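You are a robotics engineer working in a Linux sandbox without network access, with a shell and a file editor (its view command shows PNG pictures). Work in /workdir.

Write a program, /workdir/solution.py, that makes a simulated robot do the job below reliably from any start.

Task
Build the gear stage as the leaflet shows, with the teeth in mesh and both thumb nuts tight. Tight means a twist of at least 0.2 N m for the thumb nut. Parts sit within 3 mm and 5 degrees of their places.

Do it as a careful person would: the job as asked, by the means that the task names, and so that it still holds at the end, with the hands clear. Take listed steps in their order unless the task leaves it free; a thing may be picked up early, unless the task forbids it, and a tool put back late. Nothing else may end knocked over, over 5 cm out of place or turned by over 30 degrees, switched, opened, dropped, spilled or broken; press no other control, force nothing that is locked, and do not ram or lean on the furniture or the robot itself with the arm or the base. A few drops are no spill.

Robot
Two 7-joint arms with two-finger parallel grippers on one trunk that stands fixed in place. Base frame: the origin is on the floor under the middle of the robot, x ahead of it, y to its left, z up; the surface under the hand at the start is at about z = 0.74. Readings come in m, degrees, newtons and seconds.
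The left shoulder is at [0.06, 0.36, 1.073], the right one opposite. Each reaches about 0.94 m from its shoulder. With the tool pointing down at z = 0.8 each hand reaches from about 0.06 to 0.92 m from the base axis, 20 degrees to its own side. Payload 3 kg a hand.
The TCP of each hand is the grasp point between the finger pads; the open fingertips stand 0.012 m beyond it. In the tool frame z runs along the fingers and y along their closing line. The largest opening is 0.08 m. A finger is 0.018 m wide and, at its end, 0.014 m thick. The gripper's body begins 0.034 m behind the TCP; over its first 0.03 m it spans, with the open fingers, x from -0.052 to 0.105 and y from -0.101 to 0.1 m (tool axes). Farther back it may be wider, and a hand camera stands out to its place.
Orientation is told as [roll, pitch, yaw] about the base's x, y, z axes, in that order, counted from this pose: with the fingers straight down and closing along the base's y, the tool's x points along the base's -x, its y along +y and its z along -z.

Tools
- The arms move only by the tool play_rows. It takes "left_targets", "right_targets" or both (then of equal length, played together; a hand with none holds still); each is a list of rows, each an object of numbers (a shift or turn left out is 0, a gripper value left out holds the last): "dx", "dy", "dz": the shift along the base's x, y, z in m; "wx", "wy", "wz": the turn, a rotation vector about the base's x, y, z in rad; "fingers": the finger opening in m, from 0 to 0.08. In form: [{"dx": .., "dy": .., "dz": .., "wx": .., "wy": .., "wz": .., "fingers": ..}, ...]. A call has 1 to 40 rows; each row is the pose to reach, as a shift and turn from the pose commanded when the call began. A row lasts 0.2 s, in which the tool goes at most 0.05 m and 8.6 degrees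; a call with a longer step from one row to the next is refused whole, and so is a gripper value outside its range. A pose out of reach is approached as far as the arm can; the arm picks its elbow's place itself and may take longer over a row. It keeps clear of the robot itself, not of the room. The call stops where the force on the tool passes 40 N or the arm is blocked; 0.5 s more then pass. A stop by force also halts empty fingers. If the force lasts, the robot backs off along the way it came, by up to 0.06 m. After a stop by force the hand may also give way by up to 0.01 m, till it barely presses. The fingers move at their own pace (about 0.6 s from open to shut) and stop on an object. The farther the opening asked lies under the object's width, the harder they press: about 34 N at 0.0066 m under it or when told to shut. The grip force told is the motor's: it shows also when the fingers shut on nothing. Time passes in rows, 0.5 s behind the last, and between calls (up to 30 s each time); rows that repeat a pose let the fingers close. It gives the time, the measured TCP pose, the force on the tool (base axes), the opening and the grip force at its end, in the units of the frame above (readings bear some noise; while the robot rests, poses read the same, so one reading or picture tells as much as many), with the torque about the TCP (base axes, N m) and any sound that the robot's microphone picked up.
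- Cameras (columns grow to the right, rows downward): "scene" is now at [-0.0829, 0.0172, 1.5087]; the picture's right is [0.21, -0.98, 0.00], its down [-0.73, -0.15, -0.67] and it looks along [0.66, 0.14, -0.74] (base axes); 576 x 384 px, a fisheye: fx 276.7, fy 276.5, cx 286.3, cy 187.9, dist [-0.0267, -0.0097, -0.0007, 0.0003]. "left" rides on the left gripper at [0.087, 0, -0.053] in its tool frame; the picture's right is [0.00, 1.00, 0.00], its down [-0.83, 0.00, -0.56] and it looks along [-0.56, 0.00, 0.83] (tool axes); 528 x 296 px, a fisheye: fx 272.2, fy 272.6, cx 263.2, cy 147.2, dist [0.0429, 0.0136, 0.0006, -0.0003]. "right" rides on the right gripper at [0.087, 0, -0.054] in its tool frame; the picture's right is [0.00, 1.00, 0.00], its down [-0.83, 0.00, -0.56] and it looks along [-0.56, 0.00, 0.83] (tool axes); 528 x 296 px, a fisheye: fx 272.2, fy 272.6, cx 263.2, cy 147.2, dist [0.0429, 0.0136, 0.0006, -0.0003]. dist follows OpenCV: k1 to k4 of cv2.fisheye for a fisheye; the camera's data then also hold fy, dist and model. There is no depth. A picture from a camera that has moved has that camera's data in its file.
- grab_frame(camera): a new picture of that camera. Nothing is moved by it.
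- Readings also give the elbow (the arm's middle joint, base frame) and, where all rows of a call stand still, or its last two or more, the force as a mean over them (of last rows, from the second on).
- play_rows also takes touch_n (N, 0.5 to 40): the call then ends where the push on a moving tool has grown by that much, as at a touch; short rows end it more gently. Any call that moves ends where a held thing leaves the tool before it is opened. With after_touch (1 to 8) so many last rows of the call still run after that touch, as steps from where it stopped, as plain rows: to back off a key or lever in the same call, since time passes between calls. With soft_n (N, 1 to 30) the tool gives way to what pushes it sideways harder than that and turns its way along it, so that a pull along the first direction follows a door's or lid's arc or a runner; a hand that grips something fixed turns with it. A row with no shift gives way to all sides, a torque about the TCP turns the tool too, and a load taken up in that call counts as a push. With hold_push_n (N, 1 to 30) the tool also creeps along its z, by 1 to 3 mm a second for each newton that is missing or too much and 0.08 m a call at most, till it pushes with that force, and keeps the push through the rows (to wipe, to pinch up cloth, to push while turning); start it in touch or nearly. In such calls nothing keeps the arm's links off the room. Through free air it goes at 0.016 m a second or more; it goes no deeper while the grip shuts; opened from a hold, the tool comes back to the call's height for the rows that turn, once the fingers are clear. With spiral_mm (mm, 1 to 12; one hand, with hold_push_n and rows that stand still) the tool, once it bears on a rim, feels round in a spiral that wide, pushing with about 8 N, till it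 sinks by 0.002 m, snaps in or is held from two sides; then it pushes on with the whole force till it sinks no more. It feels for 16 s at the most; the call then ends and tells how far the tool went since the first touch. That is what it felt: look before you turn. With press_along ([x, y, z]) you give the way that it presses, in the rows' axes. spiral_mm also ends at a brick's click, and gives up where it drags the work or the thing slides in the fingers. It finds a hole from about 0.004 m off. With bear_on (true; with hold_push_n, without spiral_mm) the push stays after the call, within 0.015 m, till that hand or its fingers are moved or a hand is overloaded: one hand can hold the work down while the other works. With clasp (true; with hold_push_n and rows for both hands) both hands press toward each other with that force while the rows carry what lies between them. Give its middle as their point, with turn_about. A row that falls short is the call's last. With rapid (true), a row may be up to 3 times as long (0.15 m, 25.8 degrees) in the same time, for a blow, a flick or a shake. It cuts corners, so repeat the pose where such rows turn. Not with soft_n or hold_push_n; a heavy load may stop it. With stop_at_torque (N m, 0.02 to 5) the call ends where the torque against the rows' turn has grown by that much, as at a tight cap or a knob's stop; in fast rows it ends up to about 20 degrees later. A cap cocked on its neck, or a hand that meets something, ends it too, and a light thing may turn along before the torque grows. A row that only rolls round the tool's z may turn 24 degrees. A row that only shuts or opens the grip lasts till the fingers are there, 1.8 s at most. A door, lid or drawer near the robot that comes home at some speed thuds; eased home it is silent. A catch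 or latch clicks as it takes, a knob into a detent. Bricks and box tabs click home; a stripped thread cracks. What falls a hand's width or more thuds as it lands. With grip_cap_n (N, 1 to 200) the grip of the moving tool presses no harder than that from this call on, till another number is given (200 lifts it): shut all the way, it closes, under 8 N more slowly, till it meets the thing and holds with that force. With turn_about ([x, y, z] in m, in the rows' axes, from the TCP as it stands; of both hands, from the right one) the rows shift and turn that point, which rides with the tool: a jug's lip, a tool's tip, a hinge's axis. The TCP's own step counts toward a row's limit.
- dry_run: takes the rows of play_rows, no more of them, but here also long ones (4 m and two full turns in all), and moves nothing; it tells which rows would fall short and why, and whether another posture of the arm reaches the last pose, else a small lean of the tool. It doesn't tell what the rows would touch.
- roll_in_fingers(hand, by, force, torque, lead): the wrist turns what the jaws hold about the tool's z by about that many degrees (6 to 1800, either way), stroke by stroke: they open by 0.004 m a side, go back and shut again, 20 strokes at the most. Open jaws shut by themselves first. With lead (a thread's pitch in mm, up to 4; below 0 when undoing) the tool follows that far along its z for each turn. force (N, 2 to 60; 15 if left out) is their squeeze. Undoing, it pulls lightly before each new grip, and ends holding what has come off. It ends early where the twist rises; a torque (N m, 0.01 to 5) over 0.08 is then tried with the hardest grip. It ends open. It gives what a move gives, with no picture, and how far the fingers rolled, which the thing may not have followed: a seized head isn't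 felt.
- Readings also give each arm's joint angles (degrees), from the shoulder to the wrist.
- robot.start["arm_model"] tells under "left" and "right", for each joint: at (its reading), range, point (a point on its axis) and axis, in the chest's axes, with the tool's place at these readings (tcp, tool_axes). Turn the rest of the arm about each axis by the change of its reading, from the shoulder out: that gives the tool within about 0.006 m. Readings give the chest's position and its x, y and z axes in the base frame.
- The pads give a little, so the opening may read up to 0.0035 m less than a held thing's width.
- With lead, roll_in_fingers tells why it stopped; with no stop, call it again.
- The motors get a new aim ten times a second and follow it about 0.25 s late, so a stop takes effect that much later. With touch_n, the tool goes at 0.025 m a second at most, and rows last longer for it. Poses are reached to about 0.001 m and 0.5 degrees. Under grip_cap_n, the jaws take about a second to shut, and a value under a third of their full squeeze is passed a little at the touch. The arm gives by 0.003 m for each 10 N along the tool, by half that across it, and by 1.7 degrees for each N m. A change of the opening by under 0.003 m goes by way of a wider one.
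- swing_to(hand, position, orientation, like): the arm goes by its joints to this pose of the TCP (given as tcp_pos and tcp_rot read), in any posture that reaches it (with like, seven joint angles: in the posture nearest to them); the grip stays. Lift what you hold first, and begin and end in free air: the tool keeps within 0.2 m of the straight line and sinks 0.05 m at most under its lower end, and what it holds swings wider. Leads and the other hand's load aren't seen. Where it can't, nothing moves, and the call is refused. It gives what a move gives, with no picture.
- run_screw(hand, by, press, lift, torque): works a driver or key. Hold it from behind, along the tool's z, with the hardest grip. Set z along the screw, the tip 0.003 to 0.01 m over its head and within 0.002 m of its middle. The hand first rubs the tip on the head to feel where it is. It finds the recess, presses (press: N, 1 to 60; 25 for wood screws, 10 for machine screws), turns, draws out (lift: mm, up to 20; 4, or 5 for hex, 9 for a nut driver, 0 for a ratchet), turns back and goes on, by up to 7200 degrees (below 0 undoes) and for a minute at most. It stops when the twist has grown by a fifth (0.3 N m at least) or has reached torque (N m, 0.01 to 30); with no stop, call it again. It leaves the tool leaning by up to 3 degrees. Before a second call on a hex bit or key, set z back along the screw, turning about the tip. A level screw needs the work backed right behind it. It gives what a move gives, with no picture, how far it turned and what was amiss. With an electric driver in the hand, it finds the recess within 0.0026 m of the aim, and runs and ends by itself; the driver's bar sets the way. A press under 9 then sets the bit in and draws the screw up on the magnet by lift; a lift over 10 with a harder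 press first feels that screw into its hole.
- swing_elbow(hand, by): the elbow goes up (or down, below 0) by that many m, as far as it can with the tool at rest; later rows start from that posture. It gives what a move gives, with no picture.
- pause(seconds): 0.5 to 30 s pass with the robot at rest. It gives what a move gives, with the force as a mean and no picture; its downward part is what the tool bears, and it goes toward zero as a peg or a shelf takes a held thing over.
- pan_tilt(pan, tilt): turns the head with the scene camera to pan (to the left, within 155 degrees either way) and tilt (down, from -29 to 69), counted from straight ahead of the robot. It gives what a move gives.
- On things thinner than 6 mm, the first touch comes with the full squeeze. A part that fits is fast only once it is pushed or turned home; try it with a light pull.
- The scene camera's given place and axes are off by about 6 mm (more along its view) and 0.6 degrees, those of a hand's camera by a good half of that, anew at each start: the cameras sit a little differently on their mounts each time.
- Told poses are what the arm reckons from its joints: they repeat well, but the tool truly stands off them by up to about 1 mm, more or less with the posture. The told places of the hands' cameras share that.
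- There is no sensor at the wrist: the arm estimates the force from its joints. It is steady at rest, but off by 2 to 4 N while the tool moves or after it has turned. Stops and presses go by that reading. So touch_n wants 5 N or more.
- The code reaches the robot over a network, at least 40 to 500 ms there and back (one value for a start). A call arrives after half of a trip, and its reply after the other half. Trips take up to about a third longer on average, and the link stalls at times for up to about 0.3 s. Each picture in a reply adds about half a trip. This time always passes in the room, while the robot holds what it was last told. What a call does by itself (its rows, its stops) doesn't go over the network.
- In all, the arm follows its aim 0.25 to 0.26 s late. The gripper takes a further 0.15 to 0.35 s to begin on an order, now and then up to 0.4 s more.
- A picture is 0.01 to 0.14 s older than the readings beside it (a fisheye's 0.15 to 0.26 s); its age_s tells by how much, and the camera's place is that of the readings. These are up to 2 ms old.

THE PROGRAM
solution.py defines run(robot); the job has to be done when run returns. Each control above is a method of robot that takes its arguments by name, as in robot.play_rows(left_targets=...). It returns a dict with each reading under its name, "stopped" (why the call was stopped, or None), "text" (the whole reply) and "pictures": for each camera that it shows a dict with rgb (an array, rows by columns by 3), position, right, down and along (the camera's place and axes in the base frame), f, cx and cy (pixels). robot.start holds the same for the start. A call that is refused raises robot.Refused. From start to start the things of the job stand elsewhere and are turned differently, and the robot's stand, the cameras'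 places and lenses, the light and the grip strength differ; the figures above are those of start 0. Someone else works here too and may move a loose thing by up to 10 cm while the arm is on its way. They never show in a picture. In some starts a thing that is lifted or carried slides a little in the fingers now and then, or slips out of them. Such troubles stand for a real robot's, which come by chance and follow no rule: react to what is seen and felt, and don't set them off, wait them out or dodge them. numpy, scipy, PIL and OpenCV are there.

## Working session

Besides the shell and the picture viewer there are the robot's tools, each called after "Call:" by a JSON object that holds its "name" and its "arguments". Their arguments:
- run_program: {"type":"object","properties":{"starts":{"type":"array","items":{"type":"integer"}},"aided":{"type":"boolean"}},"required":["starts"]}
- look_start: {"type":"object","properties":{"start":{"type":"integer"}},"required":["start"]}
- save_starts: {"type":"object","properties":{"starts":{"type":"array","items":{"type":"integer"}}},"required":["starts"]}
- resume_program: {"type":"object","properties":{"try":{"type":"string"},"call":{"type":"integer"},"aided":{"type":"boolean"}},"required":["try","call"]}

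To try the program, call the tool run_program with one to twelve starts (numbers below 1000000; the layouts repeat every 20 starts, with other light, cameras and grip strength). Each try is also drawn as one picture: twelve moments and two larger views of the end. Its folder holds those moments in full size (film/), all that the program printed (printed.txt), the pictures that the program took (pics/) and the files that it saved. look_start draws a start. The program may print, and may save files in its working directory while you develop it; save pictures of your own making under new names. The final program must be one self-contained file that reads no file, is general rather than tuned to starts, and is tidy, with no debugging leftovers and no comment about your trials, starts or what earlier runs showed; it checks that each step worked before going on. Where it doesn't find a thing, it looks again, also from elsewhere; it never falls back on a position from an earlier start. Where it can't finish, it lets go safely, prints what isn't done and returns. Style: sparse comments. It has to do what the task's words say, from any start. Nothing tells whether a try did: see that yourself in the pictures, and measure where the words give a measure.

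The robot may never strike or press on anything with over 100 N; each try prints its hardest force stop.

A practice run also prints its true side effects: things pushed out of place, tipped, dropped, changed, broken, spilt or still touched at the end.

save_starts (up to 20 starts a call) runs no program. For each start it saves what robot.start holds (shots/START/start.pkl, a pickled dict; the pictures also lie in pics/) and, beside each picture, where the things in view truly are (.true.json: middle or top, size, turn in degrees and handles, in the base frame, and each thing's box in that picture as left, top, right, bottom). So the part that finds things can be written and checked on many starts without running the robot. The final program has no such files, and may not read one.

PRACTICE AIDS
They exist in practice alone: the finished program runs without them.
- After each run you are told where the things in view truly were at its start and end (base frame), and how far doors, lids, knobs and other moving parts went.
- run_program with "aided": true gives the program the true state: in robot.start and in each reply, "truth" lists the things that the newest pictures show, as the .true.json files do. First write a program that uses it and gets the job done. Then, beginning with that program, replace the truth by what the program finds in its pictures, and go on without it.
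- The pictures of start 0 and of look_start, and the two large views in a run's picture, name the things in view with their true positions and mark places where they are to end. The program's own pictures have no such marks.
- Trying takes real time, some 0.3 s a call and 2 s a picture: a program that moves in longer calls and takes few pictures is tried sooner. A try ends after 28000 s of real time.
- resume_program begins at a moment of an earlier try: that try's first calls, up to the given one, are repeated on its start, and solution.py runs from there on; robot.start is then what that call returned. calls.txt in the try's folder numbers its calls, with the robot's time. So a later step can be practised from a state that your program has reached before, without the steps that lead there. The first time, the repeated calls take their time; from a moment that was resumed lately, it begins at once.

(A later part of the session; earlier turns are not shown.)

```bash
cd /workdir && wc -l src/*.py && cat build.sh
```

```text
  126 src/a_geom.py
  101 src/b_room.py
  198 src/c_view.py
   89 src/d_kit.py
  248 src/e_parts.py
  126 src/f_hand.py
  284 src/g_plan.py
  559 src/h_job.py
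 1731 total
#!/bin/bash
cd /workdir; cat src/*.py > solution.py; [ "$1" = final ] || cat devhook.py $@ >> solution.py; python3 -c "import ast;ast.parse(open('solution.py').read())"; python3 -m pyflakes solution.py 2>/dev/null | head; wc -l solution.py
```

```bash
cd /workdir && cat src/a_geom.py src/b_room.py
```

```text
"""Builds the gear stage of the leaflet: pins, gears, spacers, bridge bar and thumb nuts."""
import collections
import copy
import functools
import itertools

import cv2
import numpy as np
from scipy import ndimage
from scipy.spatial.transform import Rotation

MM = 1e-3
UP = np.array([0.0, 0.0, 1.0])
TOOL_DOWN = np.diag([-1.0, 1.0, -1.0])
CAMERA_PLACE = (0.0866, 0.0, -0.0535)

# The kit, in the frame of the gear plate: origin on the table under its middle, y toward the motor label.
TABLE_Z, TABLE_X, TABLE_HALF = 0.74, 0.19, (0.35, 0.7)
BOARD_TOP, PLATE_RIM, PLATE_TOP, BUSH_TOP, SHOULDER, STUD_TOP = 0.009, 0.021, 0.023, 0.037, 0.070, 0.092
PIN_TOP, HOLDER_TOP, BAR_REST = 0.081, 0.029, 0.021
BOARD_X, BOARD_HALF, PLATE_HALF = 0.05, (0.14, 0.32), (0.042, 0.108)
AXLES = {"motor": 0.042, "middle": 0.0, "output": -0.042}
STUDS = (0.088, -0.088)
HOLDERS = [(0.135, 0.17), (0.135, 0.22), (0.135, 0.27)]
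BAR_X, BAR_HALF = 0.13, (0.014, 0.106, 0.004)
LEAFLET_HALF, LEAFLET_LENGTH, LEAFLET_LEAN, LEAFLET_MARGIN = 0.21, 0.302, np.radians(29), 0.005

# Round parts as tiers of (radius, bottom, top, teeth) about their middle, and the radius of the bore.
SHAPES = {
    "pin": ([(0.005, -0.029, 0.029, 0)], 0.0),
    "pinion": ([(0.016, -0.005, 0.005, 14)], 0.0052),
    "double gear": ([(0.030, -0.0105, -0.0005, 28), (0.016, -0.0005, 0.0105, 14)], 0.0052),
    "output gear": ([(0.030, -0.0105, -0.0005, 28), (0.0115, -0.0005, 0.0105, 0)], 0.0052),
    "short spacer": ([(0.009, -0.0055, 0.0055, 0)], 0.0054),
    "long spacer": ([(0.009, -0.011, 0.011, 0)], 0.0054),
    "nut": ([(0.0087, -0.008, -0.003, 0), (0.0128, -0.003, 0.008, 0)], 0.0041),
}

# For a hold from above: the height of the TCP over the part's middle, and the width between the pads.
GRIPS = {"pin": (0.016, 0.010), "pinion": (0.0085, 0.032), "double gear": (0.013, 0.032), "output gear": (0.013, 0.023),
         "short spacer": (0.008, 0.018), "long spacer": (0.0065, 0.018), "nut": (0.0075, 0.0256), "bar": (0.006, 0.028)}

# Colours as ranges of log(red / green), log(blue / green) and green.
STEEL, BLACK = ((-0.12, 0.13), (-0.22, 0.12), (45, 255)), ((-0.15, 0.15), (-0.2, 0.2), (0, 78))
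COLOURS = {
    "pin": STEEL, "nut": STEEL, "short spacer": BLACK, "long spacer": BLACK,
    "pinion": ((0.0, 0.6), (-1.8, -0.5), (10, 255)),
    "double gear": ((-0.1, 0.15), (-0.3, 0.05), (55, 255)),
    "output gear": ((-1.4, -0.36), (0.33, 1.4), (0, 255)),
    "bar": ((0.55, 1.6), (-1.8, -0.25), (0, 255)),
    "board": ((-0.36, -0.08), (0.0, 0.26), (40, 180)),
}


def unit(v):
    v = np.asarray(v, float)
    return v / (np.linalg.norm(v, axis=-1, keepdims=True) + 1e-12)


def turn(rotvec):
    return Rotation.from_rotvec(rotvec).as_matrix()


def yawed(degrees):
    return turn(np.multiply.outer(np.radians(degrees), UP))


def tool_axes(angles):
    """Tool axes for (roll, pitch, yaw) in degrees."""
    return Rotation.from_euler("xyz", angles, degrees=True).as_matrix() @ TOOL_DOWN


def lean_of(axis):
    return np.degrees(np.arccos(np.clip(axis[..., 2], -1, 1)))


def axes_along(z):
    """Right-handed axes whose third is z and whose second is level."""
    y = unit(np.cross(UP, z)) if abs(z[2]) < 0.99999 else np.array([0.0, 1.0, 0.0])
    return np.column_stack([np.cross(y, z), y, z])


def grid(middle, half, step=0.004):
    x, y = np.meshgrid(*(np.arange(-h, h + step / 2, step) for h in np.broadcast_to(half, 2)))
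    return np.column_stack([x.ravel(), y.ravel()]) + middle[:2]


def raised(xy, z):
    return np.column_stack([xy, np.full(len(xy), z)])


class Frame:
    """A place with axes, or a stack of them."""

    def __init__(self, pos, axes=np.eye(3)):
        self.pos, self.axes = np.array(pos, float), np.array(axes, float)

    def __getitem__(self, index):
        return Frame(self.pos[index], self.axes[index])

    def out(self, points):
        moved = np.asarray(points, float) @ self.axes.swapaxes(-1, -2)
        return moved + (self.pos if self.pos.ndim == 1 else self.pos[:, None])

    def into(self, points):
        return (np.asarray(points, float) - self.pos) @ self.axes

    def times(self, other):
        return Frame(self.pos + (self.axes @ other.pos[..., None])[..., 0], self.axes @ other.axes)

    def inverse(self):
        back = self.axes.swapaxes(-1, -2)
        return Frame(-(back @ self.pos[..., None])[..., 0], back)

    def nudged(self, change):
        """Shifted and turned by (x, y, z, rotation vector), both along the outer axes."""
        change = np.asarray(change, float)
        return Frame(self.pos + change[..., :3], turn(change[..., 3:6]) @ self.axes)

    @property
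    def axis(self):
        return self.axes[..., 2]

    @property
    def yaw(self):
        return float(np.degrees(np.arctan2(self.axes[1, 0], self.axes[0, 0])))


class Box:
    def __init__(self, frame, middle, half, margin=0.0):
        self.frame, self.half, self.margin = frame.times(Frame(middle)), np.array(half, float), margin
        self.reach = np.linalg.norm(half)

    def excess(self, local):
        return np.abs(local) - self.half

    def corners(self):
        return self.frame.out(corners(-self.half, self.half))

    def distance(self, points):
        q = self.excess(self.frame.into(points))
        return np.linalg.norm(np.maximum(q, 0), axis=-1) + np.minimum(q.max(-1), 0) - self.margin


class Cylinder(Box):
    def __init__(self, frame, xy, radius, bottom, top, margin=0.0):
        super().__init__(frame, (*xy, (bottom + top) / 2), (radius, (top - bottom) / 2), margin)

    def excess(self, local):
        return np.stack([np.hypot(local[..., 0], local[..., 1]), np.abs(local[..., 2])], -1) - self.half

    def corners(self):
        return self.frame.out([(*xy, z * self.half[1]) for xy in circle(self.half[0], sides=16) for z in (-1, 1)])


def solids_of(kind, frame):
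    if kind == "bar":
        return [Box(frame, (0, 0, 0), BAR_HALF)]
    return [Cylinder(frame, (0, 0), r, bottom, top) for r, bottom, top, _ in SHAPES[kind][0]]


def fixture_solids(kit):
    solids = [Box(kit, (0, 0, PLATE_TOP / 2), (*PLATE_HALF, PLATE_TOP / 2))]
    solids += [Cylinder(kit, (0, y), 0.011, 0, BUSH_TOP) for y in AXLES.values()]
    solids += [Cylinder(kit, (0, y), r, 0, top) for y in STUDS for r, top in ((0.008, SHOULDER), (0.004, STUD_TOP))]
    solids += [Cylinder(kit, xy, 0.012, 0, HOLDER_TOP) for xy in HOLDERS]
    return solids + [Box(kit, (BAR_X, y, BAR_REST / 2), (0.026, 0.005, BAR_REST / 2)) for y in (-0.06, 0.06)]


def prints(kit):
    """The motor label and the lettering on the board."""
    return [Box(kit, (-0.0318, 0.0435, PLATE_RIM), (0.008, 0.02, 0)), Box(kit, (-0.07, 0.26, BOARD_TOP), (0.009, 0.047, 0))]


def ground_solids(kit):
    return [Box(kit, (0, 0, -0.1), (2, 2, 0.1)), Box(kit, (BOARD_X, 0, 0), (*BOARD_HALF, BOARD_TOP))]


def leaflet_solids(leaflet, margin=LEAFLET_MARGIN):
    """The leaflet's frame lies on the middle of its lower edge, with x pointing behind it."""
    sheet = leaflet.times(Frame((0, 0, 0), turn((0, LEAFLET_LEAN, 0))))
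    return [Box(sheet, (0.02, 0, LEAFLET_LENGTH / 2), (0.02, LEAFLET_HALF, LEAFLET_LENGTH / 2), margin),
            Box(leaflet, (0.17, 0, 0.12), (0.03, LEAFLET_HALF, 0.12), margin)]


def box_skin(low, high, spacing):
    ticks = [np.linspace(a, b, int(np.ceil((b - a) / spacing)) + 1) for a, b in zip(low, high)]
    points = np.stack(np.meshgrid(*ticks, indexing="ij"), -1).reshape(-1, 3)
    return points[(np.isclose(points, low) | np.isclose(points, high)).any(1)]


def round_skin(radius, bottom, top, spacing):
    a = np.linspace(0, 2 * np.pi, int(2 * np.pi * radius / spacing) + 4)
    z = np.linspace(bottom, top, int((top - bottom) / spacing) + 2)
    return np.array([(radius * np.cos(t), radius * np.sin(t), h) for t in a for h in z])


def body_skin(spacing):
    """Points on the gripper's body, its camera and the wrist, in the tool frame."""
    camera = box_skin((-0.0135, -0.021, -0.0135), (0.0135, 0.021, 0.0135), spacing) @ turn((0, np.radians(-34), 0)).T
    lump = box_skin((0.0, -0.025, -0.16), (0.10, 0.025, -0.112), 0.015) @ yawed(135).T
    return np.vstack([
        box_skin((-0.022, -0.102, -0.042), (0.022, 0.102, -0.036), spacing),
        box_skin((-0.028, -0.104, -0.125), (0.028, 0.104, -0.046), 2 * spacing),
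        box_skin((-0.053, -0.019, -0.086), (-0.03, 0.019, -0.045), spacing),
        box_skin((0.03, -0.006, -0.10), (0.08, 0.006, -0.068), spacing),
        camera + (0.094, 0, -0.068), lump,
        round_skin(0.05, -0.16, -0.10, 0.015), round_skin(0.068, -0.29, -0.165, 0.02)])


def finger_skin(narrow, wide):
    """Points on the room that the fingers sweep between two openings."""
    a, b = narrow / 2, wide / 2
    one = np.vstack([box_skin((-0.009, a, -0.009), (0.009, b + 0.0145, 0.012), 0.003),
                     box_skin((-0.0105, a + 0.004, -0.022), (0.0105, b + 0.021, -0.011), 0.004),
                     box_skin((-0.0105, a + 0.004, -0.037), (0.0105, b + 0.027, -0.022), 0.004)])
    return np.vstack([one, one * (1, -1, 1)])


BODY, COARSE_BODY = body_skin(0.004), body_skin(0.008)


def clearance(points, solids, enough=0.05):
    middle = points.mean(0)
    spread = np.linalg.norm(points - middle, axis=1).max()
    near = [s for s in solids if s.distance(middle) < spread + enough]
    return min([enough] + [s.distance(points).min() for s in near])
```

```bash
cd /workdir && cat src/f_hand.py src/g_plan.py
```

```text
PARKING, PARKED_JOINTS = (0.35, 0.75, 1.06), [-15, -12, -37, 131, -9, 59, -47]


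class Trouble(Exception):
    """A step did not go as it should."""


class Stuck(Exception):
    """The job cannot go on."""


class Hand:
    """One arm, with the pose last commanded: a position and (roll, pitch, yaw), the yaw not wrapped."""

    def __init__(self, robot, side):
        self.robot, self.side, self.reply, self.eye = robot, side, robot.start, None
        self.sign = 1 if side == "left" else -1
        model = robot.start["arm_model"][side]
        self.shoulder = np.array(model["point"][0]) + robot.start["chest position"]
        self.wrist_range = model["range"][6]
        self.failed = []
        self.resync()

    def read(self, name):
        return self.reply[f"{self.side}_{name}"]

    @property
    def tool(self):
        return Frame(self.read("tcp_pos"), tool_axes(self.read("tcp_rot")))

    def azimuth(self, pos):
        return np.degrees(np.arctan2(pos[..., 1] - self.shoulder[1], pos[..., 0] - self.shoulder[0]))

    def easy_yaw(self, pos):
        """The yaw at which the wrist is in the middle of its range."""
        return self.azimuth(pos) + self.sign * np.mean(self.wrist_range)

    def resync(self):
        self.pos, self.angles = np.array(self.read("tcp_pos")), np.array(self.read("tcp_rot"))
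        by_wrist = self.azimuth(self.pos) + self.sign * self.read("joint angles")[6]
        self.angles[2] += 360 * round((by_wrist - self.angles[2]) / 360)

    def strain(self, tools):
        """A cost that grows near the arm's shortest and longest reach and near the other shoulder, and is infinite beyond."""
        wrist = tools.pos - 0.21 * tools.axis
        own, other = (np.linalg.norm(wrist[..., :2] - self.shoulder[:2] * (1, side), axis=-1) for side in (1, -1))
        height = wrist[..., 2] - self.shoulder[2]
        near, far = np.hypot(own - 0.088, height.clip(0)), np.hypot(own - 0.088, height)
        cost = np.interp(near, (0.205, 0.26, 0.45), (1.0, 0.05, 0.0)) + np.interp(far, (0.45, 0.66, 0.71), (0.0, 0.15, 1.0))
        return np.where((near > 0.205) & (far < 0.71) & (other > 0.18), cost + np.interp(other, (0.18, 0.22), (0.6, 0.0)), np.inf)

    def stances(self, tools):
        """The angles for each tool frame, and what it costs to take it."""
        angles = Rotation.from_matrix(tools.axes @ TOOL_DOWN).as_euler("xyz", degrees=True)
        middle = self.easy_yaw(tools.pos)
        twist = (angles[:, 2] - middle + 180) % 360 - 180
        angles[:, 2] = middle + twist
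        spare = np.ptp(self.wrist_range) / 2 - np.abs(twist) - 0.3 * lean_of(-tools.axis)
        cost = self.strain(tools) + np.abs(angles[:, 2] - self.angles[2]) / 1000 + np.clip(40 - spare, 0, None) / 200
        for pos, bad in self.failed:
            cost += 0.7 * np.exp(-np.linalg.norm(tools.pos - pos, axis=1) / 0.05 - np.linalg.norm(angles - bad, axis=1) / 40)
        return angles, np.where(spare > 15, cost, np.inf)

    def play(self, poses, fingers=None, **options):
        """Plays poses as rows; tells whether they all ran."""
        for first in range(0, len(poses), 22):
            batch, start, rows = poses[first:first + 22], tool_axes(self.angles), []
            for pos, angles in batch:
                spin = Rotation.from_matrix(tool_axes(angles) @ start.T).as_rotvec()
                rows.append(dict(zip(("dx", "dy", "dz", "wx", "wy", "wz"), map(float, (*(pos - self.pos), *spin)))))
                if fingers is not None:
                    rows[-1]["fingers"] = float(np.clip(fingers, 0, 0.08))
            self.reply = self.robot.play_rows(**{f"{self.side}_targets": rows}, **options)
            stopped = self.reply["stopped"] or ("out of reach" in self.reply["text"] and "out of reach")
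            if stopped and "row's line" in stopped and "touch_n" in options:
                way = unit(batch[-1][0] - self.pos)
                self.pos = self.pos + way * ((self.tool.pos - self.pos) @ way)
            elif stopped:
                self.resync()
            else:
                self.pos, self.angles = batch[-1]
            if stopped:
                return False
        return True

    def go(self, pos=None, angles=None, fingers=None, step=0.04, degrees=8, via=(), **options):
        poses, here = [], (self.pos, self.angles)
        for there in (*via, (pos, angles)):
            there = [np.array(old if new is None else new, float) for old, new in zip(here, there)]
            poses += between(here, there, step, degrees)
            here = there
        return self.play(poses, fingers, **options)

    def rise(self, height):
        return self.go(self.pos + height * UP, step=0.02)

    def feel(self, z, force=8):
        """Goes slowly down to that height; tells whether it touched something on the way."""
        return not self.go(np.append(self.pos[:2], z), step=0.003, touch_n=force)

    def grip(self, opening, **options):
        self.play([(self.pos, self.angles)], opening, **options)

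    def grips(self, width):
        return -0.0045 < self.read("opening") - width < 0.002

    @property
    def swivel(self):
        """The turn of the upper arm, which drifts as the hand moves about."""
        return self.read("joint angles")[2]

    def unwind(self, pos):
        self.reply = self.robot.swing_to(hand=self.side, position=list(pos), orientation=[0, 0, 0], like=PARKED_JOINTS)
        self.resync()

    def look(self):
        picture = self.robot.grab_frame(camera=self.side)["pictures"][self.side]
        self.eye = self.eye or Eye(picture)
        return View(picture, self.eye, self.read("tcp_pos"), self.read("opening"))


def between(a, b, step, degrees):
    count = int(max(1, np.ceil(np.linalg.norm(b[0] - a[0]) / step), np.ceil(np.abs(b[1] - a[1]).sum() / degrees)))
    return [(a[0] + (b[0] - a[0]) * f, a[1] + (b[1] - a[1]) * f) for f in np.arange(1, count + 1) / count]


Part = collections.namedtuple("Part", "kind frame score")
Hold = collections.namedtuple("Hold", "kind frame width plain")
Grasp = collections.namedtuple("Grasp", "cost hold opening pose")
SPINS = np.arange(0, 360, 15.0)
OPEN_HAND = np.vstack([COARSE_BODY, finger_skin(0.0, 0.08)[::3]])

# Looks as (slant of the line of sight, pitch of the tool, distance), the best first.
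NEAR_LOOKS = ((32, 0, 0.17), (24, 0, 0.18), (42, 0, 0.19), (15, 20, 0.19), (48, -15, 0.2), (32, 0, 0.23), (58, -22, 0.25))
FAR_LOOKS = ((22, 12, 0.27), (32, 0, 0.27), (8, 22, 0.27), (42, -8, 0.3), (52, -18, 0.34))


class Bench:
    """Where the kit, the leaflet and the parts are; each arm sees the kit a little differently."""

    def __init__(self, kit, leaflet):
        self.kit, self.leaflet, self.loose, self.built = kit, leaflet, [], []

    def parts(self, but=None, kinds=KINDS):
        parts = [Part(kind, self.kit.times(seat), 1.0) for kind, seat in self.built] + self.loose
        return [solid for part in parts if part is not but and part.kind in kinds for solid in solids_of(part.kind, part.frame)]

    def solids(self, but=None, margin=LEAFLET_MARGIN):
        return fixture_solids(self.kit) + self.parts(but) + leaflet_solids(self.leaflet, margin)

    def relief(self, kind, but=None):
        """What a part of that kind may rest on; a pin can roll under the bar."""
        parts = self.parts(but, SHAPES if kind == "pin" else KINDS)
        return Relief(self.kit, ground_solids(self.kit)[1:] + fixture_solids(self.kit) + parts)


def choose(costs, room, enough, least, patience=400):
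    """The index of the best trade between a cost and the room that is left (or None), and what it costs in all."""
    best, best_cost = None, np.inf
    for index in np.argsort(costs)[:patience]:
        if costs[index] >= best_cost:
            break
        have = room(index)
        cost = costs[index] + (1 - min(have / enough, 1)) ** 2
        if have >= least and cost < best_cost:
            best, best_cost = index, cost
    return best, best_cost


def route(hand, bench, goal, skin):
    """Corner poses of a free way: up as little as will do, across (drawn back from the leaflet if need be) and down."""
    solids, start = bench.solids(), (hand.pos, hand.angles)

    def room(corners):
        poses = corners[:1] + [pose for a, b in zip(corners, corners[1:]) for pose in between(a, b, 0.015, 10)]
        tools = Frame([pos for pos, _ in poses], tool_axes([angles for _, angles in poses]))
        if np.isinf(hand.strain(tools[2:-2])).any():
            return -1.0
        return min(clearance(points, solids, 0.02) for points in tools.out(skin))

    def over(pose, z, back=0.0):
        """The pose, raised till the skin is above that height."""
        height = max(pose[0][2], z - (skin @ tool_axes(pose[1])[2]).min())
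        return np.append(pose[0][:2], height) - back * bench.leaflet.axes[:, 0], pose[1]

    def way(corners):
        return [b for a, b in zip([start] + corners, corners + [goal]) if not np.allclose(np.hstack(a), np.hstack(b))] or [goal]

    clear, (low, margin) = TABLE_Z + STUD_TOP + 0.025, (0.07, 0.02) if skin is OPEN_HAND else (0.045, 0.012)
    for z in np.arange(TABLE_Z + low, clear, 0.012):
        corners = [over(start, z), over(goal, z)]
        if room(corners) >= margin:
            return way(corners)
    best, best_room = None, -np.inf
    for z, (first, last) in itertools.product((clear, 1.03), sorted(itertools.product((0, 0.07, 0.15, 0.25), repeat=2), key=sum)):
        corners = [over(start, z), over(start, z, first), over(goal, z, last), over(goal, z)]
        have = room(corners)
        if have > best_room:
            best, best_room = corners, have
        if have >= min(0.015, room(corners[:1]), room(corners[-1:])) - 0.001 and have > 0:
            break
    return way(best)


def viewpoint(hand, bench, point, looks, taken=(), but=None, heading=None):
    """A pose with a free look at the point, from another side than the views taken."""
    slant, pitch, distance = np.repeat(looks, len(SPINS), 0).T
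    yaw, solids = np.tile(SPINS, len(looks)), bench.solids(but)
    rays = Rotation.from_euler("yz", np.column_stack([-slant, yaw]), degrees=True).apply(-UP)
    cameras, axes = point - rays * distance[:, None], tool_axes(np.column_stack([0 * yaw, pitch, yaw]))
    tools = Frame(cameras - axes @ CAMERA_PLACE, axes)
    angles, costs = hand.stances(tools)
    costs += 0.04 * (np.arange(len(yaw)) // len(SPINS))
    if heading is not None:
        costs += np.abs(angles[:, 2] - heading) / 200
    for view in taken:
        costs += np.clip(40 - np.degrees(np.arccos(np.clip(rays @ unit(point - view.camera.pos), -1, 1))), 0, None) / 20
    sights = point + raised(circle(0.009, sides=5), 0.004) - rays[:, None, None] * np.arange(0.012, 0.13, 0.006)[:, None, None]
    costs += 0.8 * np.any([solid.distance(sights) < 0 for solid in solids], (0, 2)).mean(1)
    solids = bench.solids() + [Box(bench.kit, (0, 0, 0), (2, 2, 0.04))]
    best, _ = choose(costs, lambda i: clearance(tools[i].out(OPEN_HAND), solids), 0.025, 0.008)
    if best is None:
        raise Trouble(f"the {hand.side} hand has no free look at {np.round(point, 2)}")
    return tools.pos[best], angles[best]


def plain_holds(kind):
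    """Holds from above, with the fingers along the part's axis."""
    height, width = GRIPS[kind]
    if kind == "bar":
        return [Hold(kind, Frame((x, 0, height + dz), TOOL_DOWN @ yawed(90)), width, True)
                for x in (0, 0.021, -0.021) for dz in (0, 0.0035)]
    return [Hold(kind, Frame((0, 0, height + dz), TOOL_DOWN), width, True) for dz in (0, 0.002)]


@functools.lru_cache(None)
def leaning_holds(kind, flipped):
    """Holds at an angle from which the part can be set on its foot, or on its side if it is flipped; with costs."""
    radius, bottom, top, _ = max(SHAPES[kind][0])
    line = np.outer(np.linspace(bottom, top, 11), UP)
    holds, costs = [], []
    for lean, (x, z) in itertools.product(np.arange(-180, 180, 7.5), grid((0, 0.005), (0.006, 0.005), 0.002)):
        frame = Frame((x, 0, z), turn((0, np.radians(lean), 0)) @ TOOL_DOWN).times(Frame(-line[5]))
        x, _, z = frame.out(line).T
        cover = np.clip(np.min([0.009 - np.abs(x), 0.011 - z, z + 0.008], 0) / 0.003, 0, 1).mean()
        hold = Hold(kind, frame, 2 * radius, False)
        _, left, drop = laying(hold, flipped)
        if cover > 0.25 and left < 20 and drop < 0.0015:
            holds.append(hold)
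            costs.append(1.5 - cover + left / 40 + max(drop, -0.002) * 100)
    return holds, costs


def pin_holds(leans, places):
    """Holds across a lying pin, so far from its middle and as deep in the pads as the ground allows; with costs."""
    holds, costs = [], []
    for lean, depth, along in itertools.product(leans, (0.0042, 0.007), places):
        axes = turn((0, np.radians(lean), 0)) @ TOOL_DOWN
        down = axes[:, 0] * np.sign(axes[2, 0])
        pos = down * (np.abs(down) @ (0.009, 0, 0.012) - depth) - along * axes[:, 2]
        holds.append(Hold("pin", Frame(pos, axes), GRIPS["pin"][1], False))
        costs.append(abs(lean - leans[0]) / 400 + 30 * (abs(along - places[0]) - depth))
    return holds, costs


def end_holds(kind):
    """Holds by both ends, for a part that has rolled against something; with costs."""
    places = grid((0, 0.005), (0.007, 0.005), 0.001)
    holds = [Hold(kind, Frame((x, 0, z), turn((np.pi / 2, 0, 0))), 2 * HALVES[kind], False) for x, z in places]
    return holds, 150 * np.linalg.norm(places, axis=1)


def laying(hold, flipped):
    """The tool's pitch to set a held part down, the degrees it then still leans, and how far it would drop."""
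    left = np.abs(lean_of(LAYING_AXES @ hold.frame.axis) - 90 * flipped)
    best = (left + 0.01 * np.abs(LAYING_PITCHES)).argmin()
    up = LAYING_AXES[best, 2]
    drop = (hold.frame.out(RIMS[hold.kind]) @ up).min() - (corners((-0.009, 0, 0), (0.009, 0, 0.012)) @ up).min()
    return LAYING_PITCHES[best], left[best], drop


LAYING_PITCHES = np.arange(-26, 46, 2.0)
LAYING_AXES = tool_axes(np.outer(LAYING_PITCHES, (0, 1, 0)))


def spun(kind, frame):
    """The frames that a part's symmetry makes of one."""
    return frame.times(Frame((0, 0, 0), yawed(SPINS[::12] if kind == "bar" else SPINS))).axes


def hand_room(tool, width, gap, solids, ground):
    """The room round a hand that comes straight down to a pose, with the fingers a gap wider than the part."""
    points = tool.out(hand_skin(round(width, 4), gap))
    if clearance(points, ground, 0.002) < 0.0006:
        return -1.0
    room = clearance(points, solids, 0.01)
    for rise in (0.012, 0.03, 0.06, 0.11) if room > 0 else ():
        room = min(room, clearance(points[::3] + rise * UP, solids, 0.01))
    return room


@functools.lru_cache(None)
def hand_skin(width, gap):
    return np.vstack([BODY, finger_skin(width, min(width + gap, 0.08))])


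def plan_grasp(hand, bench, part, holds, costs, margin=LEAFLET_MARGIN):
    """The best grasp of a loose part with one of the holds, or None."""
    kind, frame = part.kind, part.frame
    ends = [frame] if kind == "bar" else [Frame(frame.pos, axes_along(sign * frame.axis)) for sign in (1, -1)[:3 - len(SHAPES[kind][0])]]
    axes = np.concatenate([spun(kind, end) for end in ends])
    index = np.repeat(np.arange(len(holds)), len(axes))
    held = Frame([hold.frame.pos for hold in holds], [hold.frame.axes for hold in holds])
    tools = Frame(frame.pos, np.tile(axes, (len(holds), 1, 1))).times(held.inverse()[index])
    relief, steep = bench.relief("pin", part), lean_of(-tools.axis) < 56
    tools, index, half = tools[steep], index[steep], holds[0].width / 2
    for skin in corners((-0.009, -half, 0), (0.009, half, 0.012)), hand_skin(round(holds[0].width, 4), min(GAPS))[::23]:
        points = tools.out(skin)
        clear = (points[..., 2] > relief.under(points)[..., 0] - 0.001).all(1)
        tools, index = tools[clear], index[clear]
    if not len(index):
        return None
    angles, strains = hand.stances(tools)
    totals = np.concatenate([strains + np.array(costs)[index] + np.abs(angles[:, 0]) / 100 + extra for extra in GAPS.values()])
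    solids, ground, count = bench.solids(part, margin), ground_solids(bench.kit), len(index)
    gaps = list(GAPS)
    best, cost = choose(totals, lambda i: hand_room(tools[i % count], holds[0].width, gaps[i // count], solids, ground),
                        0.007, 0.0005, 2500)
    if best is None:
        return None
    hold = holds[index[best % count]]
    return Grasp(cost, hold, hold.width + gaps[best // count], (tools.pos[best % count], angles[best % count]))


# How much wider than a part the fingers open, and what each gap costs.
GAPS = {0.014: 0.0, 0.007: 0.25}


def plan_seating(hand, bench, hold, seat):
    """The best pose that puts a held part at a frame, as (position, angles), or None."""
    tools = Frame(seat.pos, spun(hold.kind, seat)).times(hold.frame.inverse())
    angles, costs = hand.stances(tools)
    solids, ground = bench.solids(), ground_solids(bench.kit)
    best, _ = choose(costs, lambda i: hand_room(tools[i], hold.width, 0.01, solids, ground), 0.01, -0.0005)
    return None if best is None else (tools.pos[best], angles[best])


def plan_laying(hand, bench, hold, flipped, hands):
    """A pose that sets a held part on a free spot of the board that the hands reach, as (position, angles), or None."""
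    pitch = laying(hold, flipped)[0]
    spots = bench.kit.out(raised(grid((BOARD_X, 0), np.subtract(BOARD_HALF, 0.04), 0.02), BOARD_TOP))
    solids = bench.solids()
    free = np.min([solid.distance(spots + 0.01 * UP) for solid in solids], 0) - np.abs(RIMS[hold.kind]).max()
    spots, free = spots[free > 0.01], free[free > 0.01]
    axes = tool_axes([(0, pitch, yaw) for yaw in SPINS])
    skin = np.vstack([hold.frame.out(RIMS[hold.kind]), hand_skin(round(hold.width, 4), 0.014)])
    lift = -(skin @ axes[0, 2]).min() * UP - axes @ hold.frame.pos * (1, 1, 0)
    tools = Frame((spots[:, None] + lift).reshape(-1, 3), np.tile(axes, (len(spots), 1, 1)))
    angles, costs = hand.stances(tools)
    remote = sum(other.strain(Frame(spots, TOOL_DOWN)).clip(0, 1) for other in hands)
    costs += np.repeat(20 * np.clip(0.04 - free, 0, None) + remote, len(SPINS)) + np.linalg.norm(tools.pos - hand.pos, axis=1)
    best, _ = choose(costs, lambda i: hand_room(tools[i], hold.width, 0.014, solids, []), 0.01, 0.003)
    return None if best is None else (tools.pos[best], angles[best])


def ranked_holds(kind, lean):
    """Sets of holds, the best first: plain ones, those that let the part be righted, those that at least get it out."""
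    if lean < 45:
        yield plain_holds(kind), 0.3 * np.arange(6)
    if kind == "pin":
        yield pin_holds((45, 52.5, -67.5), (0.015, 0.012, 0.018, 0.021))
        yield pin_holds((90, -90, 75, -75), np.arange(0, 0.025, 0.001))
    elif kind != "bar":
        yield leaning_holds(kind, lean > 115)
    if lean > 45 and (kind == "pin" or "spacer" in kind):
        yield *end_holds(kind), -0.003


def choose_grasp(hand, bench, part):
    """The best grasp of a part, if possible one with which it comes out freely; or None."""
    first = None
    for holds in ranked_holds(part.kind, lean_of(part.frame.axis)):
        grasp = plan_grasp(hand, bench, part, *holds)
        if grasp and way_out(bench, grasp.hold, Frame(grasp.pose[0], tool_axes(grasp.pose[1])), part)[1] > -0.002:
            return grasp
        first = first or grasp
    return first


def way_out(bench, hold, tool, part=None):
    """A step aside that lets a part just gripped rise clear of what stands by it or over it, and the room it then has."""
    points = tool.out(np.vstack([hold.frame.out(RIMS[hold.kind]), finger_skin(hold.width, hold.width)]))
    solids = [solid for solid in bench.solids(part, -0.003) if solid.distance(points).min() > -0.003]

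    def room(step):
        return min(clearance(points + step + rise * UP, solids, 0.003) for rise in (0.003, 0.006, 0.01, 0.015, 0.025))

    def free(step):
        skin = np.vstack([points, tool.out(COARSE_BODY)])
        return min(clearance(skin + share * step, solids, 0.003) for share in np.linspace(0.1, 1, 10)) > -0.0015

    best = np.zeros(3)
    for reach in (0.004, 0.015, 0.03, 0.045, 0.06) if room(best) < 0.002 else ():
        step = max([step for step in raised(circle(reach, sides=12), 0.001) if free(step)] + [best], key=room)
        best = step if room(step) > room(best) + 0.001 else best
        if room(best) > (-0.001 if reach < 0.01 else 0.002):
            break
    return best, room(best)
```

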